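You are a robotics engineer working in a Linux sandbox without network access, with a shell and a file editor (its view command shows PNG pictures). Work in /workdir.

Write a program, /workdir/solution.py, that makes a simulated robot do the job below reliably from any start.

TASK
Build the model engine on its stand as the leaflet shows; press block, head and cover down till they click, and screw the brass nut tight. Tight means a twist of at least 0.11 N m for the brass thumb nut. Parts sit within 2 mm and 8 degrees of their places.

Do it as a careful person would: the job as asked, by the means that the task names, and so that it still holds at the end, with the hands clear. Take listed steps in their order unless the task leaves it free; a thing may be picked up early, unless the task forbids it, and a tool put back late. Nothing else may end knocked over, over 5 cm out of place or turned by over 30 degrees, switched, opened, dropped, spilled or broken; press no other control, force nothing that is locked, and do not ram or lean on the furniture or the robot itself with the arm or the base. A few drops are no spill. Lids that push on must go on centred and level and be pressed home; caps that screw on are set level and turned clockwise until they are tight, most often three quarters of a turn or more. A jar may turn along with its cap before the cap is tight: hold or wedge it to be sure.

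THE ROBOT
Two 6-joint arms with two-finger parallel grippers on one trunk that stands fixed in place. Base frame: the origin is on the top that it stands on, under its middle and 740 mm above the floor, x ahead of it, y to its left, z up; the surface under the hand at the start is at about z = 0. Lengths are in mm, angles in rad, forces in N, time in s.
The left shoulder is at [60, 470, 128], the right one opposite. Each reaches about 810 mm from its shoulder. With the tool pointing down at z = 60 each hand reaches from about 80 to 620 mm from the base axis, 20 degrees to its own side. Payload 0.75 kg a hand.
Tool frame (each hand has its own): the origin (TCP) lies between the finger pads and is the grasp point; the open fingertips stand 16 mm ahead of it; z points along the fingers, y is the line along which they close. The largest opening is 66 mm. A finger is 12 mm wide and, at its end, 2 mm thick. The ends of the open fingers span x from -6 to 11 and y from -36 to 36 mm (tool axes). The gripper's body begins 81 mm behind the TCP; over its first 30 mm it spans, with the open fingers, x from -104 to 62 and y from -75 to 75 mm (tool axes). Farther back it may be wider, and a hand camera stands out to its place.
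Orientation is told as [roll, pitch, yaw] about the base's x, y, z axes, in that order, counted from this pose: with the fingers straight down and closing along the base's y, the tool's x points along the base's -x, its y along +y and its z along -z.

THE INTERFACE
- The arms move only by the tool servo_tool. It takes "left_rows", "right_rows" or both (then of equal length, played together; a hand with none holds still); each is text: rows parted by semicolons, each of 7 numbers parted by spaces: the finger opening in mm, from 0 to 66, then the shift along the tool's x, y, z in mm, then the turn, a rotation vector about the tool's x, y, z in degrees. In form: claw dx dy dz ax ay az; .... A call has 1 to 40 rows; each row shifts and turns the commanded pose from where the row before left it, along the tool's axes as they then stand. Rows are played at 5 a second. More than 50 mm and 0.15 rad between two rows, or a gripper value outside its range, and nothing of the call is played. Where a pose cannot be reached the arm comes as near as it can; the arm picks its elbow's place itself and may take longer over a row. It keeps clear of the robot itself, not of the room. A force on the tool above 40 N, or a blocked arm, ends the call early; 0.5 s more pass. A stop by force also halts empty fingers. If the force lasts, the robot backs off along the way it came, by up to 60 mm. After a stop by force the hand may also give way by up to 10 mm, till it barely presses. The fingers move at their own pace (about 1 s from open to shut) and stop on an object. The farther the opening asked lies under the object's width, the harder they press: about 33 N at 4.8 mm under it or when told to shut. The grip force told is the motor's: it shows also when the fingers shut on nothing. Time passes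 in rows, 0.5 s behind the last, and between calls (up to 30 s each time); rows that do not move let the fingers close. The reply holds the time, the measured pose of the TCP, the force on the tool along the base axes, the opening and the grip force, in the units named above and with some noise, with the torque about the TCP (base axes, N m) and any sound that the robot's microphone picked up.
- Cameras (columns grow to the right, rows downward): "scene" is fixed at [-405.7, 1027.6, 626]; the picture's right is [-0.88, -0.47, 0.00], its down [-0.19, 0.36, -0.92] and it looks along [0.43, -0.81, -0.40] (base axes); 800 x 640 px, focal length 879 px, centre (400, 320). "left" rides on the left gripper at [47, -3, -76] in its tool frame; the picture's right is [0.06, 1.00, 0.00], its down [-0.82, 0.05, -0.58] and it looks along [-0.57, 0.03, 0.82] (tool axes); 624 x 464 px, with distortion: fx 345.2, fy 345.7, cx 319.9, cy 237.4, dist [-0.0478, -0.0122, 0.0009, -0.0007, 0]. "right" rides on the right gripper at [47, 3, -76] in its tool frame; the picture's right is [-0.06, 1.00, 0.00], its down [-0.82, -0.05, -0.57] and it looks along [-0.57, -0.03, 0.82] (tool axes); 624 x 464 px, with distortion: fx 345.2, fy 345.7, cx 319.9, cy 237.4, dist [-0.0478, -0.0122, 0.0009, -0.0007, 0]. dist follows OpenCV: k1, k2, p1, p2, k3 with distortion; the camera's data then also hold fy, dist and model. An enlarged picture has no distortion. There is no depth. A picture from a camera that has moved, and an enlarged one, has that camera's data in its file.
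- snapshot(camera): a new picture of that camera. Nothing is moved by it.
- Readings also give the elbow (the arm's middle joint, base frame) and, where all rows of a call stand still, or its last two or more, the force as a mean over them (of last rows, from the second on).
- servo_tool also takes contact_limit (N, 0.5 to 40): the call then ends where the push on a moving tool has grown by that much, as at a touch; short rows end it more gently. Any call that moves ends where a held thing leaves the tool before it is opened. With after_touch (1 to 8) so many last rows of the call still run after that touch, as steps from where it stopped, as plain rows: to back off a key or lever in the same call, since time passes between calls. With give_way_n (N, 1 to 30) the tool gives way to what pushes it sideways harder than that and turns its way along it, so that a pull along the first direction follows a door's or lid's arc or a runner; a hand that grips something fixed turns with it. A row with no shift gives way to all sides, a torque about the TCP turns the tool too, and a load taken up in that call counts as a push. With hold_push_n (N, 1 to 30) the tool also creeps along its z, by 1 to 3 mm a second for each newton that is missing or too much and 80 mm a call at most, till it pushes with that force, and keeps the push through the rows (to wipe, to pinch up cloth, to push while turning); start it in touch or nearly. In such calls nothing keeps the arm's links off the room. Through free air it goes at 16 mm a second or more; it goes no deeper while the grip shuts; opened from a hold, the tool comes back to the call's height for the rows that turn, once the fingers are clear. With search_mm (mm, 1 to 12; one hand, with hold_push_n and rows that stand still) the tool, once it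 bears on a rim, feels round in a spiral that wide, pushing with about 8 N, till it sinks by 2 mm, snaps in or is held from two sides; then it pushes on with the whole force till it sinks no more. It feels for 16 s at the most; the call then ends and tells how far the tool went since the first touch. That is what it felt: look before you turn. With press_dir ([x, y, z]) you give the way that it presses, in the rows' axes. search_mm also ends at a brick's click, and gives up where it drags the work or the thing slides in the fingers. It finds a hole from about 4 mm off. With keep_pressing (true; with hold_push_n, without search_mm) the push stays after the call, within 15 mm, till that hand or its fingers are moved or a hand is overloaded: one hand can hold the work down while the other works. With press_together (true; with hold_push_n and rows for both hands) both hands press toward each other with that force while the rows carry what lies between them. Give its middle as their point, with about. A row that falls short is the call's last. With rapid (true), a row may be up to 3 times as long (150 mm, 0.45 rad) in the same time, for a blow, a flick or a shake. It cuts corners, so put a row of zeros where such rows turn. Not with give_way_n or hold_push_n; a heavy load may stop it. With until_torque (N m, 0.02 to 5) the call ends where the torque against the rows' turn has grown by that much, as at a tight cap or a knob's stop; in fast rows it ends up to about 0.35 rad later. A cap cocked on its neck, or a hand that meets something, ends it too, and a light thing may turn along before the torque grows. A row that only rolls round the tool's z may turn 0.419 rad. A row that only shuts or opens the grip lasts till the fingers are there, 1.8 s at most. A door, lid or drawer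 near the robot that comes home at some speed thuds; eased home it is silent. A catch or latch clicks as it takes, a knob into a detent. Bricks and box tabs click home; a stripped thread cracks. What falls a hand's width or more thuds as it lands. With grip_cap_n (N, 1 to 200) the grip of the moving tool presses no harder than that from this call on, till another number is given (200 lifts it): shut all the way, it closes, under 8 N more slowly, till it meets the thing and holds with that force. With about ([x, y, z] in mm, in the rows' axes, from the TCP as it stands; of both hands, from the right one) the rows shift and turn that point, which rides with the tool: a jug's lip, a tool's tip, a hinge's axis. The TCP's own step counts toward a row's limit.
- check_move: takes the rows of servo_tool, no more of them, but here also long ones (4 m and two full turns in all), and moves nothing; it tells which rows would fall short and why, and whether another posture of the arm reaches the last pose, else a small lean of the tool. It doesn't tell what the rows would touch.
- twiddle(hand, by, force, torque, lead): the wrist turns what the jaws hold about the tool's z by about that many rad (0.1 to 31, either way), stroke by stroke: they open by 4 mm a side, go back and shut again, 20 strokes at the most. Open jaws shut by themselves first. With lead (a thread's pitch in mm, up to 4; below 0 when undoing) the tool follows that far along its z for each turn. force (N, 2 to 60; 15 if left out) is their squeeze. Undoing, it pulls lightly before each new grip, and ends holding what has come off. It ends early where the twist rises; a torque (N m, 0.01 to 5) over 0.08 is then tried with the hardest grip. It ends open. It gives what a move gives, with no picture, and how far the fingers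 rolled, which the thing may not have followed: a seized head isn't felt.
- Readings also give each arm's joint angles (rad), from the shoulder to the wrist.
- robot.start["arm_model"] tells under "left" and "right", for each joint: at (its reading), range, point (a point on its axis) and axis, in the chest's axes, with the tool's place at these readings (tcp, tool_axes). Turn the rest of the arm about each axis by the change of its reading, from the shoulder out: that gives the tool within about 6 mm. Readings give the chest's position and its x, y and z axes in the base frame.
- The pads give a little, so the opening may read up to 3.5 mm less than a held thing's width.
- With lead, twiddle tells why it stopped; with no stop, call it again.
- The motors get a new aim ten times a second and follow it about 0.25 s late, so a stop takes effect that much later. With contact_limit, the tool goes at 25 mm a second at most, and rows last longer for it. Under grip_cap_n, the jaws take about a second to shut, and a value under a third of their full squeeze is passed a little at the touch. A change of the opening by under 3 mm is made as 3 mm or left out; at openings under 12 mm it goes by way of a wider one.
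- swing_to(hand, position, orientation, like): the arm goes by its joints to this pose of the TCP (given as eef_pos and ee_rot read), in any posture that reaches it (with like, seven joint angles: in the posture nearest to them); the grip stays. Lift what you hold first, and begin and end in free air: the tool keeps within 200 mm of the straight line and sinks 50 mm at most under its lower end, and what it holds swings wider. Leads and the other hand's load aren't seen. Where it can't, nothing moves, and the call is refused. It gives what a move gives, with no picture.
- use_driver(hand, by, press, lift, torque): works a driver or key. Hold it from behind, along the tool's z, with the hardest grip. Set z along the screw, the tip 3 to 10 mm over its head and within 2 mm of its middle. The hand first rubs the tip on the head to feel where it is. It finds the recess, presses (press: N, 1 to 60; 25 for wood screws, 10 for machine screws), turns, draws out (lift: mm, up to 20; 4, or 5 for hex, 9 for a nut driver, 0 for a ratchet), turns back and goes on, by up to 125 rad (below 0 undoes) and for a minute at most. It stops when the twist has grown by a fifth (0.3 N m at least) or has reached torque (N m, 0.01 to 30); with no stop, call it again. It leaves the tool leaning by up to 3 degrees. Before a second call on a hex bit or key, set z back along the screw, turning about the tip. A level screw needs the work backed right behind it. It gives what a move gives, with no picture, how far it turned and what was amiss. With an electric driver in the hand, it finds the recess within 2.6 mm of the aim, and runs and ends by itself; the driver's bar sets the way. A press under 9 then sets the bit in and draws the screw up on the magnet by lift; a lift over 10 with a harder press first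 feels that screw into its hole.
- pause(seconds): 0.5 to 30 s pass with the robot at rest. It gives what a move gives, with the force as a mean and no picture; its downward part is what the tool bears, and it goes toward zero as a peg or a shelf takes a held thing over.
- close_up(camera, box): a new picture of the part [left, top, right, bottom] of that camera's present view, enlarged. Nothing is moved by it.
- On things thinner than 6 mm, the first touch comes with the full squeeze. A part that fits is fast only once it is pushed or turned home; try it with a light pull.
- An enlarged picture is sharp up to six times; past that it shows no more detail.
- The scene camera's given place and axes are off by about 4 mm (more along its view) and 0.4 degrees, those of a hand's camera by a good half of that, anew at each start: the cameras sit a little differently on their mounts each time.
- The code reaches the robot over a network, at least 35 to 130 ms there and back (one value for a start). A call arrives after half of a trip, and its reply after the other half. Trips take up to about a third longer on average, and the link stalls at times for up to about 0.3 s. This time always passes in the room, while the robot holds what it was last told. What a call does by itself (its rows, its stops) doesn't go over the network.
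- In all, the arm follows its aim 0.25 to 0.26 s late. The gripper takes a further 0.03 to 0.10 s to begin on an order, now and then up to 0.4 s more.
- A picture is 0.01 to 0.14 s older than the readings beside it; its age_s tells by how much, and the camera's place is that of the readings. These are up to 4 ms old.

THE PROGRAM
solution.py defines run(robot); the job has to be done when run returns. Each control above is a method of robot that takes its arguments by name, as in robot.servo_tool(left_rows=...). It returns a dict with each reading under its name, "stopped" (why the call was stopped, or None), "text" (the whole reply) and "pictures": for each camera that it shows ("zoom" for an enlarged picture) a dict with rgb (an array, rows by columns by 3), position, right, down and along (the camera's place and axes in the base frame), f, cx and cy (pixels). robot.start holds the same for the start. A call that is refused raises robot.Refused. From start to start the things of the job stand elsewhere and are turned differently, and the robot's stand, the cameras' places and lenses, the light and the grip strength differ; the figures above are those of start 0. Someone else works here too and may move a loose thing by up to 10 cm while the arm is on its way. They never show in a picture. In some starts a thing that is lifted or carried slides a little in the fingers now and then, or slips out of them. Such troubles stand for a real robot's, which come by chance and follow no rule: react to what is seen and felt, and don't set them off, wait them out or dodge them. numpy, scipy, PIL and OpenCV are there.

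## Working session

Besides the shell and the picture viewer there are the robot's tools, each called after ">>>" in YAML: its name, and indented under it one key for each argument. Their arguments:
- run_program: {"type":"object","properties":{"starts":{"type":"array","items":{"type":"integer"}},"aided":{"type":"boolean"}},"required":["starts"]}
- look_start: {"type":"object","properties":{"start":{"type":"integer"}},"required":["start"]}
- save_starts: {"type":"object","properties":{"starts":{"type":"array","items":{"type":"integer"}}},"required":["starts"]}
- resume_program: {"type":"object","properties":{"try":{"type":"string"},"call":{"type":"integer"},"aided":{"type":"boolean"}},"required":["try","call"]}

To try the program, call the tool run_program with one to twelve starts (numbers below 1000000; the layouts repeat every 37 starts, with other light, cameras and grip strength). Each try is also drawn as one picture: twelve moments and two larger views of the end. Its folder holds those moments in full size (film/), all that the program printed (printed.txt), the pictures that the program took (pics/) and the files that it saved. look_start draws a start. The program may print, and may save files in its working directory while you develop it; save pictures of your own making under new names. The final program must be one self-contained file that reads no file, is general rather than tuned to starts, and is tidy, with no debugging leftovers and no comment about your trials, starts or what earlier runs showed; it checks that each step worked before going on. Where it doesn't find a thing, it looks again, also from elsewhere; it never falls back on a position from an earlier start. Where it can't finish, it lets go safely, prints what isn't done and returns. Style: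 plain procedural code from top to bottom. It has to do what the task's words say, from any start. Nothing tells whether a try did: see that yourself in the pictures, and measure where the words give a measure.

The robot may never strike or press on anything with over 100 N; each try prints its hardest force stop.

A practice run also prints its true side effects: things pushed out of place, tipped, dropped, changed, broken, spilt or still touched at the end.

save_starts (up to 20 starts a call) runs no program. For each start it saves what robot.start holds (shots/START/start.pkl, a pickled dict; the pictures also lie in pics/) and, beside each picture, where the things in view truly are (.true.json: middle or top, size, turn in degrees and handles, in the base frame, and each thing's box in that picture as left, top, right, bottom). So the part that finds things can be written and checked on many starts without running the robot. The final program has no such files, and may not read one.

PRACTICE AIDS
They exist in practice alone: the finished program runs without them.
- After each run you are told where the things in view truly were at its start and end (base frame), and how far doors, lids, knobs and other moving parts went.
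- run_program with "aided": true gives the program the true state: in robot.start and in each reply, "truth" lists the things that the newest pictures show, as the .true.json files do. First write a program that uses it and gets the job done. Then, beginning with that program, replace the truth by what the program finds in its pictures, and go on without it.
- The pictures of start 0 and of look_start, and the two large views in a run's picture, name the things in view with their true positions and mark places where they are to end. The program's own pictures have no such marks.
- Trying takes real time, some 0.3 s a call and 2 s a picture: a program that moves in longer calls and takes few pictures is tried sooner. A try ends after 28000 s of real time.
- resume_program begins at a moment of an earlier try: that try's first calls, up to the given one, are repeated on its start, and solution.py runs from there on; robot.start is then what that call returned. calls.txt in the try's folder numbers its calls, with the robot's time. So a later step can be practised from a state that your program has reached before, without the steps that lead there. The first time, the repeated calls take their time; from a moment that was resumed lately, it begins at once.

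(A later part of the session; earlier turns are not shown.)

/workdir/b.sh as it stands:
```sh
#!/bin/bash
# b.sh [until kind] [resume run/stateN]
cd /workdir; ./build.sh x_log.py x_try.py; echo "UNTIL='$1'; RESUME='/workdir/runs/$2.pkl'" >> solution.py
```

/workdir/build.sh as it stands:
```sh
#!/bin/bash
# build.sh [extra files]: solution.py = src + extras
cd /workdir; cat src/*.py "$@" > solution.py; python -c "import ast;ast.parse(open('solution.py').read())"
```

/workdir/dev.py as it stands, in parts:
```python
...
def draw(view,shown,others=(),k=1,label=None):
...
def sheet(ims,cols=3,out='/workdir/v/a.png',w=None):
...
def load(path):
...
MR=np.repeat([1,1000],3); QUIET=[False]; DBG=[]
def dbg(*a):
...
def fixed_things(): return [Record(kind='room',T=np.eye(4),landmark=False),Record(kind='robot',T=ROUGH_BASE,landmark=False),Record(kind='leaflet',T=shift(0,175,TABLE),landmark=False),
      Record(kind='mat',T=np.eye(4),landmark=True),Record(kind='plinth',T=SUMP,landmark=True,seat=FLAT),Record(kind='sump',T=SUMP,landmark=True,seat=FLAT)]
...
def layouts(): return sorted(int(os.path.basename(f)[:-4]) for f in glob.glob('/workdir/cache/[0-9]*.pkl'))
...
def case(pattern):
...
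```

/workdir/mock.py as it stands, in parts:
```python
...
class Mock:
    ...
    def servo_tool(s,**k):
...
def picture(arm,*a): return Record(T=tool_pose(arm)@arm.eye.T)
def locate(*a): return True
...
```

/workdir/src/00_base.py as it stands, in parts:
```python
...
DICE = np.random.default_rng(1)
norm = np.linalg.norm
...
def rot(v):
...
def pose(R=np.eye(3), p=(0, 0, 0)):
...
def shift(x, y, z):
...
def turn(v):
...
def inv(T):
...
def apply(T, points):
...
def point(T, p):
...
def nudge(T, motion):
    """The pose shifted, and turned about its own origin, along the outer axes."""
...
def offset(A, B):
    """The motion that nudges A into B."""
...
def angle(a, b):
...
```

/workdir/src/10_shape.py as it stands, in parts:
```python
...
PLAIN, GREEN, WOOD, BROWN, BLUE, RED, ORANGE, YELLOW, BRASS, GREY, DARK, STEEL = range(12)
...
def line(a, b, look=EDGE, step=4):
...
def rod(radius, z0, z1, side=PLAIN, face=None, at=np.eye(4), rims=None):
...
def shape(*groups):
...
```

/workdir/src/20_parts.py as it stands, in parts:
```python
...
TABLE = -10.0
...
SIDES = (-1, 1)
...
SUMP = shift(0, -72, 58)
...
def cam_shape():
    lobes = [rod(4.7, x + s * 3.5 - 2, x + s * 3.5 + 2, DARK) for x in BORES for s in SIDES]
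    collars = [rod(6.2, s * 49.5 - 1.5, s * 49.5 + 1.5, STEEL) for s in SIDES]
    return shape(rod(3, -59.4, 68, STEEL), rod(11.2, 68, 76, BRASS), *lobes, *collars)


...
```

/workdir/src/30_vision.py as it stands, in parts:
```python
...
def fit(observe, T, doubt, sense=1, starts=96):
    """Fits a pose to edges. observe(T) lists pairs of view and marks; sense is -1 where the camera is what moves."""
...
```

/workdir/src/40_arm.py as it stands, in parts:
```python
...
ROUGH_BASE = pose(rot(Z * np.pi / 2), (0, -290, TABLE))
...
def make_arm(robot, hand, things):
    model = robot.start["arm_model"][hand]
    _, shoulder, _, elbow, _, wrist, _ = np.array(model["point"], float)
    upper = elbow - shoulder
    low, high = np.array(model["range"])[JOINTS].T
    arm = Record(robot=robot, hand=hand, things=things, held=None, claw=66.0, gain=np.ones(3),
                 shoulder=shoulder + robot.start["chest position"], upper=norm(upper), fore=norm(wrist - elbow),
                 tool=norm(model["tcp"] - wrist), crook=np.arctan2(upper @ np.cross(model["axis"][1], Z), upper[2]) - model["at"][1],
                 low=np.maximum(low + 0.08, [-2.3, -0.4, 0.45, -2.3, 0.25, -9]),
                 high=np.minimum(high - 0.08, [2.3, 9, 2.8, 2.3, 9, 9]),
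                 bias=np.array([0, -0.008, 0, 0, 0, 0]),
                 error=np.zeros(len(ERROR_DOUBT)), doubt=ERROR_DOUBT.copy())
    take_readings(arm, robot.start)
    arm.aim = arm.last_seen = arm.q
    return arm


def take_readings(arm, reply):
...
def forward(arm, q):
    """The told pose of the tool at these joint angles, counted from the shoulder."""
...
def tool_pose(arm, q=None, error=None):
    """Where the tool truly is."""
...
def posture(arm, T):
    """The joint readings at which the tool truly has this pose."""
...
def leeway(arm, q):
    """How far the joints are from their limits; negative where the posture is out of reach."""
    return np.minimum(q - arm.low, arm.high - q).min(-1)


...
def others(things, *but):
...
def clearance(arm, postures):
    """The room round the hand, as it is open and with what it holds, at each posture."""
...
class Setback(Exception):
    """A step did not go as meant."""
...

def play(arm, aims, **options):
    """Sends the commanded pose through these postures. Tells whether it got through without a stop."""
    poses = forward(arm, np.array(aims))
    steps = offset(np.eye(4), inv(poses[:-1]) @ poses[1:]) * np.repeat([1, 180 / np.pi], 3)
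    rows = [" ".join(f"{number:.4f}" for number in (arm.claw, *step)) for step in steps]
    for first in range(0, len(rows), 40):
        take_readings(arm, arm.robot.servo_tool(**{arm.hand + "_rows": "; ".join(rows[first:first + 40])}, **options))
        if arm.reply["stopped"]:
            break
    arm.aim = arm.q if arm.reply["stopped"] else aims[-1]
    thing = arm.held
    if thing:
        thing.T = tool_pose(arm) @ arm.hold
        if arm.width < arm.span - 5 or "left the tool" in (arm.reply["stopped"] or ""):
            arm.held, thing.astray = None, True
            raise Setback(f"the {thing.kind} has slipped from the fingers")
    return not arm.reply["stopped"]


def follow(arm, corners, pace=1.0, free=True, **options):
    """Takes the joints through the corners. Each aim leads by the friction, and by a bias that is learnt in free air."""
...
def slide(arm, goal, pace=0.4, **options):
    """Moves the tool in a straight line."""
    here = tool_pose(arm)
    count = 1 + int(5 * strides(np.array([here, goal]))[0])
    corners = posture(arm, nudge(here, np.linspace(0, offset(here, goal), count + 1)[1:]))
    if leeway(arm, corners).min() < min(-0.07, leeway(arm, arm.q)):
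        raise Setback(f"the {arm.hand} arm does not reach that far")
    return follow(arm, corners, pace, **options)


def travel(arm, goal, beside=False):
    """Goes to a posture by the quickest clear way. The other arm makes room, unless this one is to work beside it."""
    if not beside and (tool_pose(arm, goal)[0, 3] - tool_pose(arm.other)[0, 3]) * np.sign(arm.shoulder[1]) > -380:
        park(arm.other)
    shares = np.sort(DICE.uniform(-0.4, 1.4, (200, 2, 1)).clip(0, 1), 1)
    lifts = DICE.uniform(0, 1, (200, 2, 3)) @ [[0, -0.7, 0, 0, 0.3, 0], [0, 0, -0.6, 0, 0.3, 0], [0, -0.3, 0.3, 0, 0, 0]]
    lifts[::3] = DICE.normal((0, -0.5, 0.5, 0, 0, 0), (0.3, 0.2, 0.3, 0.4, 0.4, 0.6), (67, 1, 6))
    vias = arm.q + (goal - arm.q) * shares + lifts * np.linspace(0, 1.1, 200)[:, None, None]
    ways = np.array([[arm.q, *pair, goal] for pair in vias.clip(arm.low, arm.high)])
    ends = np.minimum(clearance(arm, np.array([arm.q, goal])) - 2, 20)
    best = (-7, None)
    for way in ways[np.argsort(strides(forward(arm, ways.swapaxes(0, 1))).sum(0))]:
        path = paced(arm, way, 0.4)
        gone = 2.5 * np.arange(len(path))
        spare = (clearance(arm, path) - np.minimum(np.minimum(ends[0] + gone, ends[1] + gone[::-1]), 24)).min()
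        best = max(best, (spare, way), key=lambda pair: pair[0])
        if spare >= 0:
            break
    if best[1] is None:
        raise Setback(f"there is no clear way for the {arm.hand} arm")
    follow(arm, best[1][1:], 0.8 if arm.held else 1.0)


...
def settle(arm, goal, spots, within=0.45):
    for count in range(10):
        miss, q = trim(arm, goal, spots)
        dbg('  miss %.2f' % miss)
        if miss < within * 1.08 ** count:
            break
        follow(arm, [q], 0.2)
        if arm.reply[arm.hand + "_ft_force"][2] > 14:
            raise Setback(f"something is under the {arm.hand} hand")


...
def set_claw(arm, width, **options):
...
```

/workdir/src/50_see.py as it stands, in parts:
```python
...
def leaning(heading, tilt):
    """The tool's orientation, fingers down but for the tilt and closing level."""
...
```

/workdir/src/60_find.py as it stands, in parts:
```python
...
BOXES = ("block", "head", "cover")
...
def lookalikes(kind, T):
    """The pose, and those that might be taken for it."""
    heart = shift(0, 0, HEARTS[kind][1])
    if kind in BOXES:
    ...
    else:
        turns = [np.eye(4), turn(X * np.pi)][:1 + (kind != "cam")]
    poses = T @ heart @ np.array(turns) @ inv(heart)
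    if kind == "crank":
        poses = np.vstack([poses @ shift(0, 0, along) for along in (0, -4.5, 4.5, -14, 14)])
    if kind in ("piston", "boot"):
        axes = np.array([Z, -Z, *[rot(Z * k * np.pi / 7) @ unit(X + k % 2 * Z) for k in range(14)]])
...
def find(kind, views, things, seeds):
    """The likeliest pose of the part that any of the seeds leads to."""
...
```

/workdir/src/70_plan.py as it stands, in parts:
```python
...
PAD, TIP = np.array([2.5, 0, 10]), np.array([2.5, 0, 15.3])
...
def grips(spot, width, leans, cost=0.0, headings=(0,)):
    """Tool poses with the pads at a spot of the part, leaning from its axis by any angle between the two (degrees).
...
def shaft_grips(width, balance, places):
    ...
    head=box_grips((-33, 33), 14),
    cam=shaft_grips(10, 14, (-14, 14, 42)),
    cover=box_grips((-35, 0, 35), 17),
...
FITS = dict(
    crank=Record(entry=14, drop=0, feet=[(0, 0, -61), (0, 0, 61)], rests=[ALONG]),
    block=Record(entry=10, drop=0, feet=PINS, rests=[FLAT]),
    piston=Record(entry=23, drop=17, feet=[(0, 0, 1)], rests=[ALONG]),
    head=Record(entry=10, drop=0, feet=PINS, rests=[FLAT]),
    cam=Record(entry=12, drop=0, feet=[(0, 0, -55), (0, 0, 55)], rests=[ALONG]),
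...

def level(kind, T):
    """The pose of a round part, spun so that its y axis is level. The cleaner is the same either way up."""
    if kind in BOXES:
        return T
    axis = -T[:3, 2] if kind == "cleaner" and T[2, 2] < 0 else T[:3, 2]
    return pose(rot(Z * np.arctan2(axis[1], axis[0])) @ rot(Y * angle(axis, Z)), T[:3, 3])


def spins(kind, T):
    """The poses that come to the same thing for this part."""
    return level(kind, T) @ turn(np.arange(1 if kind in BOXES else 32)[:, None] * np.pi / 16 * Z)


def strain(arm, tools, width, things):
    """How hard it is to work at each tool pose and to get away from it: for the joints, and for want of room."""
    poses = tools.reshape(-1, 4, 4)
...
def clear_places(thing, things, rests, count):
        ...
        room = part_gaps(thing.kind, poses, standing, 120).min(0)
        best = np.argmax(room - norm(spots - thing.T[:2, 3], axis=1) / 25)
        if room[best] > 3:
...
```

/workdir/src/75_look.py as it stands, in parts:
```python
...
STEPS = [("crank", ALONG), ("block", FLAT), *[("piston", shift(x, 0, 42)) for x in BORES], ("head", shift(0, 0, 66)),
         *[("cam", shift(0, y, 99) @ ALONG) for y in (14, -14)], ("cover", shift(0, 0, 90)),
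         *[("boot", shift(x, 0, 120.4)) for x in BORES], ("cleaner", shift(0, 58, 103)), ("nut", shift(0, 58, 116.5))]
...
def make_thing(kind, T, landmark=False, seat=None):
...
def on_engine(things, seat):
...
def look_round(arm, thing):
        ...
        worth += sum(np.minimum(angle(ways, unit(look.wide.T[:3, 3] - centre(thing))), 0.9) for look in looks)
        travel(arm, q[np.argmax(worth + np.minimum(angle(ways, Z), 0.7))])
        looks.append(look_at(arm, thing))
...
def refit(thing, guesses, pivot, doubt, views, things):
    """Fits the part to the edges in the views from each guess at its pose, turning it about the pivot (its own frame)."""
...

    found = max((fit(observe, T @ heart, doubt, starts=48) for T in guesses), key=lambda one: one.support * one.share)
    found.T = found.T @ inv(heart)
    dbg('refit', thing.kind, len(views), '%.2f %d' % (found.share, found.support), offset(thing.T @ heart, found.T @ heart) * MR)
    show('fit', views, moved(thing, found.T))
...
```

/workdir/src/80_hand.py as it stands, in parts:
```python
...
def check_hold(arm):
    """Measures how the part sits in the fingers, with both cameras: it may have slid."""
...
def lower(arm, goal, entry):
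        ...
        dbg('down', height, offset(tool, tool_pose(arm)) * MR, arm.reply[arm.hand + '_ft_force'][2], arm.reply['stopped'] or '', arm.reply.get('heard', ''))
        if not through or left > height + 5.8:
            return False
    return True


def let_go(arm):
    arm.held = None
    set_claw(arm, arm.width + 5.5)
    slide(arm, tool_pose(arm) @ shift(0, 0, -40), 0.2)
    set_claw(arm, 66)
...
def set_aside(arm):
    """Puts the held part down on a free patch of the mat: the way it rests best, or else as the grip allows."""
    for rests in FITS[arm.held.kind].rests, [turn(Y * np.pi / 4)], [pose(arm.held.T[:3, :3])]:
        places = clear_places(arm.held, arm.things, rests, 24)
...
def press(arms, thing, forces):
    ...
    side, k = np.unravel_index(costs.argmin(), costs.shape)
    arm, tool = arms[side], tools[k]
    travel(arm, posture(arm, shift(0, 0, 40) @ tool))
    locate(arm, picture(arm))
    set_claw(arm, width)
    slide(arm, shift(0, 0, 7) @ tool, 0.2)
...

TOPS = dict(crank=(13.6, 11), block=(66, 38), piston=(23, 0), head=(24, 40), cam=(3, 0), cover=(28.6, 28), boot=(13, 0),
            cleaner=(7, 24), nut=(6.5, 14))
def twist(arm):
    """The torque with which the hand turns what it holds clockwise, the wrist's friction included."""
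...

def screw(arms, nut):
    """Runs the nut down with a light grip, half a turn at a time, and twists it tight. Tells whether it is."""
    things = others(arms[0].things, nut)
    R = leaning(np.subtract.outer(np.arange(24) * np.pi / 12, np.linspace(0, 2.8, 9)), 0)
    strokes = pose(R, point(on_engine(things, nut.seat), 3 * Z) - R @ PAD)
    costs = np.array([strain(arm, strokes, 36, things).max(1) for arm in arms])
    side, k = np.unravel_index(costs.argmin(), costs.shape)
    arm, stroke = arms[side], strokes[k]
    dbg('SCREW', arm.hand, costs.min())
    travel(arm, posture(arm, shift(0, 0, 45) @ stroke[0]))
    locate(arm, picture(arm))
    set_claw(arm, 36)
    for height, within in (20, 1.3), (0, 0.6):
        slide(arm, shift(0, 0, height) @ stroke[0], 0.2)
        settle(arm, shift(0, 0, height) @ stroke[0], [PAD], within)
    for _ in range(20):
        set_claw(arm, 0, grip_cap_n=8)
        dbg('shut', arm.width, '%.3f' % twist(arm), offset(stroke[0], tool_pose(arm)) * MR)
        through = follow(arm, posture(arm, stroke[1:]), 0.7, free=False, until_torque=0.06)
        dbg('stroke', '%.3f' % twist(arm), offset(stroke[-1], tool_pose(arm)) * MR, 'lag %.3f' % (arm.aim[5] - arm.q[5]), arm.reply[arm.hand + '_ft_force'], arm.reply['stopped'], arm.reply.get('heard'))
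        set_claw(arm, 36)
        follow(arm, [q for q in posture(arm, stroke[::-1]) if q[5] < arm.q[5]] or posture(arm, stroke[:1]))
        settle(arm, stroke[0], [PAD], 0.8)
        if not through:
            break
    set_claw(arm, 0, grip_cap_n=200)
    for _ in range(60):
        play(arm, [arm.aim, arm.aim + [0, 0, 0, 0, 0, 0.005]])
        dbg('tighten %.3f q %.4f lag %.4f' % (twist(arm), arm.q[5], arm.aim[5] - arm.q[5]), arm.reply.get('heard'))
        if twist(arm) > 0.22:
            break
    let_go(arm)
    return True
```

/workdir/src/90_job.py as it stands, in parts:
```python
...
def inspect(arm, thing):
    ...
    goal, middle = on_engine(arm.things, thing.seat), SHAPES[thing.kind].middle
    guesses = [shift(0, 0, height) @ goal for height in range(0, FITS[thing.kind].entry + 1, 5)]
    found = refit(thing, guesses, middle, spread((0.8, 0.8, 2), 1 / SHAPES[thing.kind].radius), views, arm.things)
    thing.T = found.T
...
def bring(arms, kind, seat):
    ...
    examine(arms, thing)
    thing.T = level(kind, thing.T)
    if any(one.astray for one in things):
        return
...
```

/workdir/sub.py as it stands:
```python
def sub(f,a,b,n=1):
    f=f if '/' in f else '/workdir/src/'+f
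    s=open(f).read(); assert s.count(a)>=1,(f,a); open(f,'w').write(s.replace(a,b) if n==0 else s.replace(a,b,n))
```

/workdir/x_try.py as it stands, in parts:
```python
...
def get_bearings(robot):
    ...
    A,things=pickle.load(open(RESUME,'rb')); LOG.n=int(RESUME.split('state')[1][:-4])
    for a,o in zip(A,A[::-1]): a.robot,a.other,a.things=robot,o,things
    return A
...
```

```bash
cd /workdir && cp -r src old/src_c6 && python - <<'P'
from sub import sub
# --- arm
sub('40_arm.py','''    """How far the joints are from their limits; negative where the posture is out of reach."""
    return np.minimum(q - arm.low, arm.high - q).min(-1)''','''    """How far the joints are from their limits and the hand from the arm's foot; negative where it is out of reach."""
    aloof = norm(apply(forward(arm, q), [(0, 0, -60), (-52, 0, -107)]) + 97 * Z, axis=-1) - (188, 165)
    return np.minimum(np.minimum(q - arm.low, arm.high - q).min(-1), (aloof.min(-1) - arm.berth) / 100)''')
sub('40_arm.py','held=None, claw=66.0, gain','held=None, claw=66.0, berth=0.0, gain')
sub('40_arm.py','''    for first in range(0, len(rows), 40):
        take_readings(arm, arm.robot.servo_tool(**{arm.hand + "_rows": "; ".join(rows[first:first + 40])}, **options))
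        if arm.reply["stopped"]:
            break
    arm.aim = arm.q if arm.reply["stopped"] else aims[-1]
''','''    for first in range(0, len(rows), 40):
        take_readings(arm, arm.robot.servo_tool(**{arm.hand + "_rows": "; ".join(rows[first:first + 40])}, **options))
        arm.aim = arm.q if arm.reply["stopped"] else aims[:first + 41][-1]
        if "out of reach" in arm.reply["text"]:
            fall_short(arm)
        if arm.reply["stopped"]:
            break
''')
sub('40_arm.py','''def play(arm, aims, **options):''','''def fall_short(arm):
    """The arm has shied from the robot's own body: gives that a wider berth, and commands the pose that it is in."""
    place, turns, joints = (arm.reply[arm.hand + name] for name in ("_eef_pos", "_ee_rot", "_joint angles"))
    arm.aim, arm.berth = arm.q, arm.berth + 6 * (leeway(arm, arm.q) < 0.25)
    take_readings(arm, arm.robot.swing_to(hand=arm.hand, position=place, orientation=turns, like=joints))
    raise Setback(f"the {arm.hand} arm does not reach there")


def play(arm, aims, **options):''')
sub('40_arm.py','''    """Moves the tool in a straight line."""''','''    """Moves the tool in a straight line, as far as the arm reaches."""''')
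sub('40_arm.py','''    if leeway(arm, corners).min() < min(-0.07, leeway(arm, arm.q)):
        raise Setback(f"the {arm.hand} arm does not reach that far")
    return follow(arm, corners, pace, **options)''','''    able = np.minimum.accumulate(leeway(arm, corners)) >= min(-0.07, leeway(arm, arm.q))
    return follow(arm, [arm.q, *corners[able]], pace, **options)''')
sub('40_arm.py','''        spare = (clearance(arm, path) - np.minimum(np.minimum(ends[0] + gone, ends[1] + gone[::-1]), 24)).min()
''','''        spare = (clearance(arm, path) - np.minimum(np.minimum(ends[0] + gone, ends[1] + gone[::-1]), 24)).min()
        spare = min(spare, 100 * (leeway(arm, path).min() - min(leeway(arm, arm.q), 0)) + 1)
''')
sub('40_arm.py','''        follow(arm, [q], 0.2)
        if arm.reply''','''        if miss > 15 or leeway(arm, q) < -0.07:
            raise Setback(f"the {arm.hand} arm does not reach that far")
        follow(arm, [q], 0.2)
        if arm.reply''')
# --- cam
sub('20_parts.py','''    lobes = [rod(4.7, x + s * 3.5 - 2, x + s * 3.5 + 2, DARK) for x in BORES for s in SIDES]
    collars = [rod(6.2, s * 49.5 - 1.5, s * 49.5 + 1.5, STEEL) for s in SIDES]
    return shape(rod(3, -59.4, 68, STEEL), rod(11.2, 68, 76, BRASS), *lobes, *collars)''','''    lobes = [rod(4.85, -2, 2, DARK, at=turn(Z * np.pi * quarter / 2) @ shift(1.2, 0, z + s * 3.5))
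             for z, quarter in zip(BORES, (0, 3, 1, 2)) for s in SIDES]
    collars = [rod(6.05, s * 49.5 - 1.5, s * 49.5 + 1.5, STEEL) for s in SIDES]
    return shape(rod(3.55, -58.8, 68, STEEL), rod(10.9, 68, 76, BRASS), *lobes, *collars)''')
sub('60_find.py','''    else:
        turns = [np.eye(4), turn(X * np.pi)][:1 + (kind != "cam")]
    poses = T @ heart @ np.array(turns) @ inv(heart)
''','''    elif kind == "cam":
        turns = [turn(Z * np.pi * k / 5) for k in range(10)]
    elif kind == "cleaner":
        turns = [turn(X * np.pi * (T[2, 2] < 0))]
    else:
        turns = [np.eye(4), turn(X * np.pi)]
    poses = T @ heart @ np.array(turns) @ inv(heart)
''')
sub('70_plan.py','''def level(kind, T):
    """The pose of a round part, spun so that its y axis is level. The cleaner is the same either way up."""
    if kind in BOXES:
        return T
    axis = -T[:3, 2] if kind == "cleaner" and T[2, 2] < 0 else T[:3, 2]
    return pose(rot(Z * np.arctan2(axis[1], axis[0])) @ rot(Y * angle(axis, Z)), T[:3, 3])


def spins(kind, T):
    """The poses that come to the same thing for this part."""
    return level(kind, T) @ turn(np.arange(1 if kind in BOXES else 32)[:, None] * np.pi / 16 * Z)
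''','''def spins(kind, T):
    """The poses that come to the same thing for this part. For a round one, the first has its y axis level."""
    if kind in BOXES:
        return T[None]
    level = pose(rot(Z * np.arctan2(T[1, 2], T[0, 2])) @ rot(Y * angle(T[:3, 2], Z)), T[:3, 3])
    return level @ turn(np.arange(32)[:, None] * np.pi / 16 * Z)
''')
sub('90_job.py','''    thing.T = level(kind, thing.T)
''','')
sub('70_plan.py','''    cam=shaft_grips(10, 14, (-14, 14, 42)),''','''    cam=grips((0, 0, 0), 7, (90, 90), -2) + grips((0, 0, 28), 7, (90, 90), -2) + shaft_grips(10, 14, (-14, 14, 42)),''')
sub('70_plan.py','''        best = np.argmax(room - norm(spots - thing.T[:2, 3], axis=1) / 25)''','''        best = np.argmax(room - norm(spots - DICE.normal(thing.T[:2, 3], 15 * k), axis=1) / 25)''')
sub('75_look.py','''        travel(arm, q[np.argmax(worth + np.minimum(angle(ways, Z), 0.7))])''','''        if thing.kind == "cover" and not looks:
            worth += 3 * np.minimum(abs(ways @ thing.T[:3, 0]), 0.65)  # Only its ends tell which way round it is.
        travel(arm, q[np.argmax(worth + np.minimum(angle(ways, Z), 0.7))])''')
sub('80_hand.py','''    for rests in FITS[arm.held.kind].rests, [turn(Y * np.pi / 4)], [pose(arm.held.T[:3, :3])]:''','''    kind = arm.held.kind
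    for rests in FITS[kind].rests, [turn(Y * np.pi / 4 * (kind not in BOXES))], [pose(arm.held.T[:3, :3])]:''')
sub('80_hand.py','cam=(3, 0)','cam=(3.5, 0)')
sub('90_job.py','''    guesses = [shift(0, 0, height) @ goal for height in range(0, FITS[thing.kind].entry + 1, 5)]
''','''    feet = apply(goal, FITS[thing.kind].feet)
    tilt = np.cross(feet[-1] - feet[0], Z) / (norm(feet[-1] - feet[0]) ** 2 + 1)
    heights = {pair for h in range(0, FITS[thing.kind].entry + 1, 5) for pair in [(h, h), (0, h), (h, 0)][:2 * len(feet) - 1]}
    guesses = [nudge(goal, np.r_[Z * (a + b) / 2, tilt * (b - a)]) for a, b in heights]
''')
P
grep -n "level(" src/*.py; ls runs/020_start4/ | grep cam | tr '\n' ' '; ls runs/020_start10/ | grep 'c.*cam.pkl' | tr '\n' ' '
```

```text
c0573_find_cam.pkl c0576_reach_for_cam.pkl c0592_check_hold_cam.pkl c0597_check_hold_cam.pkl c0614_inspect_cam.pkl c0620_find_cam.pkl c0623_reach_for_cam.pkl c0638_check_hold_cam.pkl c0643_check_hold_cam.pkl c0659_inspect_cam.pkl c0665_find_cam.pkl c0685_find_cam.pkl c0691_find_cam.pkl c0695_reach_for_cam.pkl c0702_find_cam.pkl c0722_find_cam.pkl c0742_find_cam.pkl c0762_find_cam.pkl c0782_find_cam.pkl c0785_reach_for_cam.pkl c0799_check_hold_cam.pkl c0804_check_hold_cam.pkl c0819_inspect_cam.pkl s0573_0_ex_cam.jpg s0573_1_ex_cam.jpg s0576_0_fit_cam.jpg s0592_0_fit_cam.jpg s0592_1_fit_cam.jpg s0597_0_fit_cam.jpg s0597_1_fit_cam.jpg s0614_0_fit_cam.jpg s0614_1_fit_cam.jpg s0620_0_ex_cam.jpg s0620_1_ex_cam.jpg s0623_0_fit_cam.jpg s0638_0_fit_cam.jpg s0638_1_fit_cam.jpg s0643_0_fit_cam.jpg s0643_1_fit_cam.jpg s0659_0_fit_cam.jpg s0659_1_fit_cam.jpg s0665_0_ex_cam.jpg s0665_1_ex_cam.jpg s0685_0_ex_cam.jpg s0685_1_ex_cam.jpg s0691_0_ex_cam.jpg s0691_1_ex_cam.jpg s0695_0_fit_cam.jpg s0702_0_ex_cam.jpg s0702_1_ex_cam.jpg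 s0722_0_ex_cam.jpg s0722_1_ex_cam.jpg s0742_0_ex_cam.jpg s0742_1_ex_cam.jpg s0762_0_ex_cam.jpg s0762_1_ex_cam.jpg s0782_0_ex_cam.jpg s0782_1_ex_cam.jpg s0785_0_fit_cam.jpg s0799_0_fit_cam.jpg s0799_1_fit_cam.jpg s0804_0_fit_cam.jpg s0804_1_fit_cam.jpg s0819_0_fit_cam.jpg s0819_1_fit_cam.jpg c0413_find_cam.pkl c0416_reach_for_cam.pkl c0430_check_hold_cam.pkl c0435_check_hold_cam.pkl c0455_inspect_cam.pkl c0461_find_cam.pkl c0464_reach_for_cam.pkl c0477_check_hold_cam.pkl c0482_check_hold_cam.pkl c0504_inspect_cam.pkl 
```

```bash
cd /workdir && grep -n "lookalikes" src/75_look.py; grep -c fall_short src/40_arm.py; python - <<'P'
from sub import sub
sub('75_look.py','''    found = max((fit(observe, T @ heart, doubt, starts=48) for T in guesses), key=lambda one: one.support * one.share)
    found.T = found.T @ inv(heart)
''','''    for _ in range(2 if thing.kind == "cam" else 1):  # A camshaft may have rolled, and its lobes with it.
        found = max((fit(observe, T @ heart, doubt, starts=48) for T in guesses), key=lambda one: one.support * one.share)
        found.T = found.T @ inv(heart)
        guesses = lookalikes(thing.kind, found.T)
''')
P
cat > t3.py <<'P'
exec(open('dev.py').read())
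QUIET[0]=True
ims=[]
for f in sorted(glob.glob('runs/020_start4/c*_cam.pkl'))+sorted(glob.glob('runs/020_start10/c*_cam.pkl')):
    k=case(f); t=time.process_time(); tag=os.path.basename(f)[:-8]
    if 'find' in f:
        r=find('cam',k.views,k.things,k.seeds); ex='m %.2f'%r.match; T0=k.seeds[0]
    else:
        g=k.guesses
        if 'inspect' in f:
            goal=g[0]; feet=apply(goal,FITS['cam'].feet); tilt=np.cross(feet[-1]-feet[0],Z)/(norm(feet[-1]-feet[0])**2+1)
            g=[nudge(goal,np.r_[Z*(a+b)/2,tilt*(b-a)]) for a,b in {p for h in (0,5,10) for p in [(h,h),(0,h),(h,0)]}]
        r=refit(k.thing,g,k.pivot,k.doubt,k.views,k.things); ex=''; T0=k.guesses[0]
    print(tag,'share %.2f sup %d'%(r.share,r.support),ex,apply(r.T,FITS['cam'].feet).ravel(),'%.1fs'%(time.process_time()-t))
    if any(x in f for x in('0659','0665','0643','0695')): ims+=[draw(v,[Record(kind='cam',T=r.T)],label=tag) for v in k.views]
sheet(ims[:6],3)
P
python t3.py
```

```text
2
c0573_find share 0.61 sup 354 m 0.68 [149.7  -12.11  14.82 259.7  -12.67  14.73] 1.4s
c0576_reach_for share 0.54 sup 137  [149.76 -12.03  14.96 259.76 -11.81  15.95] 0.2s
c0592_check_hold share 0.56 sup 273  [-55.06 -61.78 196.55  54.93 -60.72 196.85] 0.7s
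c0597_check_hold share 0.60 sup 289  [-55.53 -62.32 176.66  54.4  -58.81 175.29] 0.7s
c0614_inspect share 0.64 sup 374  [-55.95 -58.13 156.78  54.05 -58.2  156.88] 0.8s
c0620_find share 0.67 sup 393 m 0.71 [149.59 -61.96  15.38 259.59 -61.8   15.37] 1.0s
c0623_reach_for share 0.52 sup 129  [149.91 -61.29  15.29 259.9  -62.55  15.69] 0.2s
c0638_check_hold share 0.56 sup 273  [-56.33 -89.92 195.43  53.67 -89.74 196.16] 0.7s
c0643_check_hold share 0.62 sup 302  [-56.74 -89.64 175.65  53.23 -87.54 174.44] 0.7s
c0659_inspect share 0.59 sup 347  [-57.08 -85.83 165.7   52.79 -86.22 160.39] 0.8s
c0665_find share 0.30 sup 170 m 0.32 [-57.15 -81.24 149.62  51.73 -83.06 165.19] 2.1s
c0685_find share 0.34 sup 65 m 0.13 [-59.13 -78.43 152.83  49.2  -72.65 134.61] 1.1s
c0691_find share 0.41 sup 214 m 0.31 [-55.92 -74.05 148.19  53.25 -84.57 156.6 ] 1.0s
c0695_reach_for share 0.32 sup 81  [-53.51 -78.34 147.97  55.53 -89.68 156.99] 0.2s
c0702_find share 0.72 sup 427 m 0.31 [-57.28 -86.34 165.14  52.6  -86.61 159.88] 2.1s
c0722_find share 0.35 sup 215 m 0.32 [-56.84 -92.22 159.08  51.75 -77.65 168.83] 2.4s
c0742_find share 0.37 sup 41 m 0.19 [-47.34 -57.73 107.75  51.77 -83.75 147.75] 1.2s
c0762_find share 0.37 sup 206 m 0.28 [-56.58 -74.61 150.74  52.7  -84.99 157.8 ] 1.2s
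c0782_find share 0.62 sup 363 m 0.26 [-57.73 -85.14 162.51  52.18 -85.55 158.18] 3.0s
c0785_reach_for share 0.65 sup 165  [-56.82 -86.36 164.29  52.98 -86.3  157.68] 0.2s
c0799_check_hold share 0.41 sup 188  [-56.99 -88.98 200.29  52.93 -85.19 201.83] 0.7s
c0804_check_hold share 0.38 sup 176  [-56.39 -85.78 177.45  53.6  -85.25 176.45] 0.7s
c0819_inspect share 0.61 sup 355  [-55.14 -86.37 157.41  54.86 -86.39 157.28] 0.7s
c0413_find share 0.67 sup 382 m 0.70 [150.12 -11.83  15.65 260.12 -11.9   15.48] 1.0s
c0416_reach_for share 0.58 sup 148  [150.16 -12.08  15.21 260.15 -11.95  16.3 ] 0.2s
c0430_check_hold share 0.64 sup 317  [-55.4  -55.88 196.73  54.57 -56.83 194.4 ] 0.6s
c0435_check_hold share 0.58 sup 284  [-54.09 -54.76 172.56  55.91 -55.48 172.05] 0.7s
c0455_inspect share 0.58 sup 347  [-55.81 -57.5  156.77  54.19 -57.66 157.38] 0.7s
c0461_find share 0.68 sup 382 m 0.68 [149.67 -61.92  15.17 259.67 -61.83  15.09] 1.0s
c0464_reach_for share 0.60 sup 148  [149.51 -61.99  15.62 259.51 -61.78  15.57] 0.2s
c0477_check_hold share 0.51 sup 253  [-54.24 -86.74 193.71  55.75 -86.22 195.31] 0.7s
c0482_check_hold share 0.50 sup 249  [-56.7  -87.27 175.43  53.29 -86.5  175.95] 0.7s
c0504_inspect share 0.56 sup 326  [-56.21 -86.12 155.23  53.79 -86.31 155.23] 0.8s
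```

```bash
cd /workdir && python - <<'P'
from sub import sub
sub('80_hand.py','''        if not through or left > height + 5.8:
            return False
    return True
''','''        if not through or left > height + 5.8:
            return False
    if left < 1.2:
        return True
    check_hold(arm)
    feet = FITS[arm.held.kind].feet
    dbg('high', (apply(arm.held.T, feet) - apply(goal, feet)).ravel())
    return (apply(arm.held.T, feet) - apply(goal, feet))[:, 2].max() < 5.5
''')
sub('80_hand.py','''    arm, tool = arms[side], tools[k]
    travel''','''    arm, tool = arms[side], tools[k]
    if costs.min() > 200:
        raise Setback(f"the fingers cannot press on the {thing.kind}")
    travel''')
s=open('src/80_hand.py').read()
i=s.index('def screw(')
s=s[:i]+'''def screw(arms, nut):
    """Runs the nut down with a light grip, stroke by stroke, and twists it tight. Tells whether it is."""
    things, spot, ways = others(arms[0].things, nut), point(on_engine(arms[0].things, nut.seat), 3 * Z), []
    for arm, sweep, lean in itertools.product(arms, (2.8, 1.4), np.linspace(-0.45, 0.45, 7)):
        R = leaning(np.subtract.outer(np.arange(24) * np.pi / 12, np.linspace(0, sweep, 9)), lean)
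        strokes = pose(R, spot - R @ PAD)
        costs = strain(arm, strokes, 36, things).max(1) - sweep
        ways.append(Record(cost=costs.min(), arm=arm, stroke=strokes[costs.argmin()], lean=lean, sweep=sweep))
    way = min(ways, key=lambda one: one.cost)
    arm, stroke = way.arm, way.stroke
    dbg('SCREW', arm.hand, way.cost, way.lean, way.sweep)
    if way.cost > 80:
        raise Setback("the fingers cannot get at the nut")
    travel(arm, posture(arm, shift(0, 0, 45) @ stroke[0]))
    locate(arm, picture(arm))
    set_claw(arm, 36)
    for height, within in (20, 1.3), (0, 0.6):
        slide(arm, shift(0, 0, height) @ stroke[0], 0.2)
        settle(arm, shift(0, 0, height) @ stroke[0], [PAD], within)
    for _ in range(20):
        set_claw(arm, 0, grip_cap_n=8)
        dbg('shut', arm.width, '%.3f' % twist(arm), offset(stroke[0], tool_pose(arm)) * MR)
        through = follow(arm, posture(arm, stroke[1:]), 0.7, free=False, until_torque=0.06)
        dbg('stroke', '%.3f' % twist(arm), offset(stroke[-1], tool_pose(arm)) * MR, 'lag %.3f' % (arm.aim[5] - arm.q[5]), arm.reply[arm.hand + '_ft_force'], arm.reply['stopped'], arm.reply.get('heard'))
        set_claw(arm, 36)
        follow(arm, [q for q in posture(arm, stroke[::-1]) if q[5] < arm.q[5]] or posture(arm, stroke[:1]))
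        settle(arm, stroke[0], [PAD], 0.8)
        picture(arm); dbg([(t['centre'], t.get('turn')) for t in LOG.robot.truth if 'nut' in t['name']])
        if not through:
            break
    set_claw(arm, 0, grip_cap_n=200)
    for _ in range(60):
        play(arm, [arm.aim, arm.aim + [0, 0, 0, 0, 0, 0.008]])
        dbg('tighten %.3f q %.4f lag %.4f' % (twist(arm), arm.q[5], arm.aim[5] - arm.q[5]), arm.reply.get('heard'))
        if twist(arm) > 0.22:
            break
    let_go(arm)
    return True


'''
open('src/80_hand.py','w').write(s)
P
cat > t3.py <<'P'
exec(open('dev.py').read())
A0=open(sorted(glob.glob('runs/017_start0/state*.pkl'))[0],'rb').read()
class Stop(Exception): pass
def travel(*a): raise Stop
for bx in (220,270,320,370,385):
  for by in (5,-45):
    A,_=pickle.loads(A0); things=fixed_things(); things[1].T=pose(ROUGH_BASE[:3,:3],(by,-bx,TABLE))
    things+=[make_thing(k,SUMP@s,k!='nut',s) for k,s in STEPS]
    for t in things: t.seat=getattr(t,'seat',None)
    for a,o in zip(A,A[::-1]):
        a.things,a.other,a.berth=things,o,0; a.error*=0; a.error[:3]=things[1].T[:3,3]-ROUGH_BASE[:3,3]
    print(bx,by,end=' ')
    try: screw(A,things[-1])
    except (Stop,Setback): pass
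P
python t3.py; python - <<'P'
import pickle,glob
exec(open('/workdir/dev.py').read())
print([(i,pickle.load(open(f'/workdir/cache/things{i}.pkl','rb'))[1].T[:2,3].round()) for i in layouts()])
P
```

```text
220 5 SCREW left -1.1723207851710478 -5.551115123125783e-17 2.8
220 -45 SCREW right -1.2871881767979363 -5.551115123125783e-17 2.8
270 5 SCREW left -0.7624965933752508 -0.15000000000000002 2.8
270 -45 SCREW right -1.2495944716729885 -5.551115123125783e-17 2.8
320 5 SCREW left 0.629809256128238 -0.30000000000000004 1.4
320 -45 SCREW right -1.1465393525276362 -5.551115123125783e-17 2.8
370 5 SCREW left 0.9083837720799433 -0.45 1.4
370 -45 SCREW right -0.223029749481082 -0.45 2.8
385 5 SCREW left 0.946931953608189 -0.45 1.4
385 -45 SCREW right 0.618571559818859 -0.30000000000000004 1.4
[(0, array([   7., -220.])), (1, array([   8., -219.])), (2, array([   3., -215.])), (3, array([   6., -320.])), (4, array([   4., -220.])), (5, array([   4., -265.])), (6, array([   3., -319.])), (7, array([   5., -317.])), (8, array([   7., -320.])), (9, array([   5., -224.])), (10, array([   4., -313.])), (11, array([ -46., -367.])), (12, array([   5., -319.])), (14, array([   5., -323.])), (17, array([   7., -311.])), (28, array([   4., -321.])), (30, array([   3., -225.])), (34, array([ -46., -371.]))]
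```

```bash
cd /workdir && sed -i 's/a.robot,a.other,a.things=robot,o,things$/a.robot,a.other,a.things,a.berth=robot,o,things,getattr(a,"berth",0)/' x_try.py && grep -n berth x_try.py && ./b.sh '' 020_start10/state927
```

```text
28:    for a,o in zip(A,A[::-1]): a.robot,a.other,a.things,a.berth=robot,o,things,getattr(a,"berth",0)
```

>>> resume_program:
  try: "020_start10"
  call: 927
  aided: true

```text
start 10: the program ran to its end; ended at 1787 s after 242 calls; force stops 0; side effects: none; picture: runs/022_start10/film.png
truly, at the start (base frame, mm): crankshaft middle [285.0, 223.0, 34.0], turned -90.0 degrees; piston middle [212.0, 327.0, 23.0], turned -114.0 degrees; piston middle [212.0, 242.0, 36.0], turned -90.0 degrees; piston middle [162.0, 119.0, 23.0], turned -4.0 degrees; piston middle [455.0, 246.0, 22.0], turned -141.0 degrees; camshaft middle [258.0, -208.0, 25.0], turned -90.0 degrees; camshaft middle [308.0, -208.0, 25.0], turned -90.0 degrees; spark plug boot middle [353.0, -188.0, 23.0], turned -142.0 degrees; spark plug boot middle [474.0, -298.0, 13.0], turned 30.0 degrees; spark plug boot middle [225.0, -202.0, 23.0], turned -122.0 degrees; spark plug boot middle [212.0, -312.0, 23.0], turned 96.0 degrees; air cleaner middle [382.0, -275.0, 17.0], turned 169.0 degrees; cylinder block middle [390.0, 223.0, 48.0], turned -90.0 degrees; cylinder head middle [411.0, 45.0, 39.0], turned -90.0 degrees; cam cover middle [420.0, -135.0, 24.0], turned -90.0 degrees; brass thumb nut middle [355.0, -68.0, 17.0], turned 9.0 degrees
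truly, at the end (base frame, mm): crankshaft middle [268.0, 13.0, 68.0], turned -98.0 degrees; camshaft middle [252.0, 7.0, 167.0], turned -98.0 degrees; spark plug boot middle [567.0, 304.0, 7.0], turned -133.0 degrees; spark plug boot middle [45.0, -192.0, 7.0], turned -31.0 degrees; spark plug boot middle [265.0, -2.0, 189.0], turned 171.0 degrees; spark plug boot middle [269.0, 26.0, 189.0], turned -38.0 degrees; air cleaner middle [324.0, 4.0, 171.0], turned -97.0 degrees; cylinder block middle [267.0, 12.0, 106.0], turned -98.0 degrees; cylinder head middle [290.0, 9.0, 163.0], turned -98.0 degrees; cam cover middle [267.0, 12.0, 172.0], turned -98.0 degrees; brass thumb nut middle [325.0, 4.0, 185.0], turned -103.0 degrees; engine stand middle [282.0, 10.0, 76.0], turned -98.0 degrees; engine project board middle [320.0, 5.0, 20.0], turned -90.0 degrees; engine leaflet middle [588.0, -12.0, 133.0], turned -90.0 degrees
```

```bash
cd /workdir && ./lg.sh 022_start10 | cut -c1-200 | head -150
```

```text
[927 1312] === STEP nut
[933 1319] examine nut [ 0.79 0.54 69.54 1. ] [72.71 35.37 6.5 ] [-0.02 0.29 -0.12]
[933 1319] PLAN nut 4.4 right 26 [-0.18 -0.08 -0.98] True
[936 1326] refit nut 1 0.82 41 [ 0.01 -0.19 0.25 0.63 3.18 0.12] ~1.19 ~1.26 ~0.74
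[940 1334] take [-0.77 0.09 0.42 -7.18 -6.09 0.33]
[942 1336] width 24.2 33.1
[943 1338] put 0.985520077353349
[949 1344] refit nut 2 0.58 54 [ 0.33 -0.04 -0.49 -6.13 -17.5 -0.96]
[954 1346] refit nut 2 0.54 49 [ 0.06 0.45 0.45 -4.07 11.41 -0.09] ~2.63 ~1.83 ~1.35 ~0.70 ~0.62 ~1.02 ~0.99 ~1.04 ~0.80
[963 1357] down 6.0 [ 0.27 0.63 5.5 1.54 -6.17 -0.71] 6.0
[964 1359] down -2.0 [ 0.67 0.77 -0.22 1.38 -5.24 0.51] -6.0
[974 1374] engine 0.66 937 [-0.71 0.2 -7.69]
[974 1374] refit nut 2 0.50 64 [ 0.31 0.02 2.32 0.81 10.9 -2140.69]
[974 1374] inspect [0.83 0.73 7.1 ] tilt 0.006
[974 1374] SCREW left 0.1390221001064731 -0.45 2.8 ~2.97 ~1.69 ~0.93 ~0.39
[984 1394] shut 25.2 0.035 [-1.1 0.15 -0.82 -3.04 -2.06 2.48]
[985 1407] stroke 0.008 [-1.66 1.98 -1.28 -0.12 7.73 14.84] lag 0.012 [-12.1, 15.5, -8.1] None None ~1.76 ~0.84
[989 1415] [([307.0, 6.0, 189.0], None)]
[991 1417] shut 25.4 -0.000 [-0.01 0.22 -0.69 -1.26 -0.84 5.11]
[992 1428] stroke 0.058 [-0.14 1.89 -0.72 4.95 1.36 13.8 ] lag 0.010 [-13.2, 16.0, -3.0] None None ~0.77
[995 1435] [([308.0, 5.0, 189.0], None)]
[997 1438] shut 25.4 0.001 [-0.21 0.46 0.47 1.33 -3.89 -0.69]
[998 1449] stroke 0.051 [-0.95 3.21 0.19 3.51 5.82 14.89] lag 0.013 [-11.8, 15.0, -3.2] None None ~0.91 ~0.89 ~0.96 ~0.84
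[1004 1458] [([308.0, 5.0, 189.0], None)]
[1006 1461] shut 25.4 0.000 [ 0.01 0.72 -1.67 0.5 0.51 3.43]
[1007 1470] stroke -0.010 [-1.33 3.75 -2.1 2.57 7.3 18.73] lag 0.009 [-10.5, 14.6, -7.0] None None ~0.60
[1010 1476] [([308.0, 5.0, 188.0], None)]
[1012 1479] shut 25.2 -0.029 [ 0.4 -0.76 -0.93 2.62 0.81 5.53]
[1013 1490] stroke 0.044 [-1.99 5.2 -1.17 2.02 2.7 25.43] lag 0.010 [-9.9, 12.6, -3.4] None None ~1.70 ~0.95 ~0.59
[1018 1499] [([308.0, 4.0, 188.0], None)]
[1020 1501] shut 25.4 -0.018 [ 0.81 0.24 -1.8 -1.77 0.17 -5.6 ]
[1021 1509] stroke 0.018 [-0.83 3.06 -2. 4.27 4.2 13.43] lag 0.006 [-9.5, 10.6, -7.9] None None ~0.46
[1024 1515] [([308.0, 5.0, 188.0], None)]
[1026 1518] shut 25.4 -0.012 [ 0.4 -0.15 -0.87 2.18 -1.99 4.17]
[1027 1529] stroke 0.025 [-0.84 3.8 -0.61 6.12 5.34 15.68] lag 0.011 [-10.3, 13.2, -5.5] None None ~0.64
[1030 1536] [([308.0, 5.0, 187.0], None)]
[1032 1538] shut 25.2 0.015 [ 0.29 -0.24 0.04 4.12 -1.61 4.25]
[1033 1550] stroke -0.018 [-0.62 3.79 -0.24 8.47 1.49 16.78] lag 0.010 [-10.0, 12.7, -5.2] None None ~0.43
[1036 1557] [([309.0, 4.0, 187.0], None)]
[1038 1559] shut 25.4 0.005 [ 1.17 -0.52 0.07 0.11 2.07 8.73]
[1039 1571] stroke 0.051 [-0.6 4.88 -0.06 9.34 -0. 16.72] lag 0.009 [-10.1, 12.8, -1.2] None None ~0.52
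[1042 1577] [([310.0, 4.0, 187.0], None)]
[1044 1580] shut 25.4 0.006 [ 0.79 0.3 -0.38 -0.34 -0.67 5.24]
[1045 1591] stroke 0.045 [-1.26 6.7 -0.4 4.98 -2.58 18.68] lag 0.008 [-9.0, 12.0, -0.3] None None ~0.20
[1048 1598] [([310.0, 4.0, 186.0], None)]
[1050 1601] shut 25.4 -0.020 [ 1.18 0.49 -0.1 -1.47 -0.87 3.32]
[1051 1612] stroke 0.038 [-1.35 7.3 -0.31 5.42 -3.33 19.14] lag 0.006 [-10.1, 13.9, -6.0] None None ~0.53
[1054 1618] [([310.0, 4.0, 186.0], None)]
[1056 1621] shut 25.2 -0.027 [ 1.39 0.32 -0.2 0.89 -2.2 0.35]
[1057 1631] stroke 0.079 [-1.09 6.26 -0.17 9.63 -0.73 15.19] lag 0.005 [-9.7, 12.3, -8.1] None None ~1.04 ~0.87 ~0.86
[1062 1640] [([310.0, 4.0, 186.0], None)]
[1064 1642] shut 25.2 -0.002 [ 1.39 0.16 0.28 2.69 -5.5 -1.47]
[1065 1654] stroke 0.071 [-1.16 6.74 0.19 12.01 -4.56 18.28] lag 0.007 [-8.9, 11.4, -7.6] None None ~1.40 ~0.48
[1069 1662] [([311.0, 4.0, 185.0], None)]
[1071 1664] shut 25.4 0.007 [ 1.1 1.01 -0.5 1.49 -3.96 5.44]
[1072 1676] stroke -0.004 [-2.06 8.1 -0.6 7.04 -0.18 20.29] lag 0.005 [-8.4, 11.2, -6.8] None None ~1.89 ~1.10 ~1.02 ~1.36 ~0.93
[1079 1686] [([311.0, 4.0, 185.0], None)]
[1081 1690] shut 24.7 0.029 [ 0.58 0.03 0.19 -1. -2.62 2.33]
[1082 1700] stroke 0.064 [-3.8 10.61 0.22 3.9 -4.25 31.07] lag 0.011 [-8.6, 11.9, 0.0] None None ~1.36 ~1.42 ~1.39 ~0.76
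[1088 1710] [([313.0, 5.0, 185.0], None)]
[1090 1713] shut 24.7 0.023 [ 1.17 0.2 0.71 0.43 -0.47 1.37]
[1091 1720] stroke 0.023 [ -0.33 -2.38 4.09 -2.9 2.56 1588.74] lag 0.000 [2.2, -5.1, 2.4] stopped in row 15 (left hand): the held thing left the tool; the commanded pose is now the measured one None ~
[1104 1734] [([326.0, 3.0, 185.0], None)]
[1106 1736] tighten 0.012 q -1.4432 lag -0.0016 None
[1107 1737] tighten 0.027 q -1.4389 lag 0.0021 None
[1108 1738] tighten 0.018 q -1.4358 lag 0.0070 None
[1109 1739] tighten 0.023 q -1.4203 lag -0.0005 None
[1110 1740] tighten -0.000 q -1.4163 lag 0.0035 None
[1111 1740] tighten 0.041 q -1.4120 lag 0.0072 None
[1112 1741] tighten 0.001 q -1.4011 lag 0.0043 None
[1113 1742] tighten -0.011 q -1.3973 lag 0.0085 None
[1114 1742] tighten 0.041 q -1.3840 lag 0.0032 None
[1115 1743] tighten -0.020 q -1.3806 lag 0.0078 None
[1116 1744] tighten 0.048 q -1.3651 lag 0.0003 None
[1117 1745] tighten 0.034 q -1.3603 lag 0.0035 None
[1118 1746] tighten 0.013 q -1.3551 lag 0.0063 None
[1119 1746] tighten 0.007 q -1.3505 lag 0.0097 None
[1120 1747] tighten -0.043 q -1.3345 lag 0.0017 None
[1121 1748] tighten 0.033 q -1.3328 lag 0.0080 None
[1122 1749] tighten 0.052 q -1.3175 lag 0.0007 None
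[1123 1749] tighten 0.044 q -1.3147 lag 0.0059 None
[1124 1750] tighten -0.004 q -1.3104 lag 0.0095 None
[1125 1751] tighten -0.012 q -1.2982 lag 0.0054 None
[1126 1752] tighten 0.052 q -1.2879 lag 0.0031 None
[1127 1752] tighten 0.042 q -1.2814 lag 0.0045 None
[1128 1753] tighten 0.020 q -1.2684 lag -0.0005 None
[1129 1754] tighten 0.011 q -1.2618 lag 0.0010 None
[1130 1755] tighten 0.045 q -1.2565 lag 0.0037 None
[1131 1755] tighten 0.029 q -1.2488 lag 0.0040 None
[1132 1756] tighten 0.010 q -1.2429 lag 0.0061 None
[1133 1757] tighten 0.007 q -1.2313 lag 0.0025 None
[1134 1758] tighten 0.049 q -1.2255 lag 0.0047 None
[1135 1758] tighten 0.014 q -1.2159 lag 0.0030 None
[1136 1759] tighten 0.034 q -1.2105 lag 0.0057 None
[1137 1760] tighten 0.066 q -1.1989 lag 0.0021 None
[1138 1761] tighten -0.029 q -1.1924 lag 0.0035 None
[1139 1762] tighten 0.019 q -1.1865 lag 0.0056 None
[1140 1762] tighten -0.022 q -1.1749 lag 0.0020 None
[1141 1763] tighten 0.033 q -1.1691 lag 0.0042 None
[1142 1764] tighten -0.009 q -1.1616 lag 0.0048 None
[1143 1764] tighten 0.016 q -1.1558 lag 0.0070 None
[1144 1766] tighten 0.054 q -1.1400 lag -0.0009 None
[1145 1766] tighten -0.024 q -1.1344 lag 0.0016 None
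[1146 1767] tighten 0.029 q -1.1253 lag 0.0005 None
[1147 1768] tighten 0.024 q -1.1194 lag 0.0026 None
[1148 1768] tighten 0.028 q -1.1121 lag 0.0033 None
[1149 1769] tighten 0.022 q -1.1051 lag 0.0042 None
[1150 1770] tighten 0.008 q -1.0965 lag 0.0037 None
[1151 1771] tighten -0.003 q -1.0897 lag 0.0049 None
[1152 1772] tighten 0.040 q -1.0846 lag 0.0078 None
[1153 1772] tighten 0.019 q -1.0737 lag 0.0049 None
[1154 1773] tighten 0.057 q -1.0636 lag 0.0028 None
[1155 1774] tighten 0.062 q -1.0589 lag 0.0061 None
[1156 1775] tighten 0.074 q -1.0517 lag 0.0069 None
[1157 1776] tighten 0.050 q -1.0443 lag 0.0075 None
[1158 1776] tighten 0.052 q -1.0368 lag 0.0080 None
[1159 1777] tighten 0.021 q -1.0246 lag 0.0038 None
[1160 1778] tighten 0.037 q -1.0173 lag 0.0045 None
[1161 1779] tighten 0.025 q -1.0078 lag 0.0030 None
[1162 1779] tighten 0.031 q -0.9989 lag 0.0021 None
[1163 1780] tighten 0.073 q -0.9938 lag 0.0049 None
[1164 1781] tighten 0.051 q -0.9844 lag 0.0036 None
[1165 1782] tighten 0.070 q -0.9748 lag 0.0020 None
[1169 1787] END cpu 12
```

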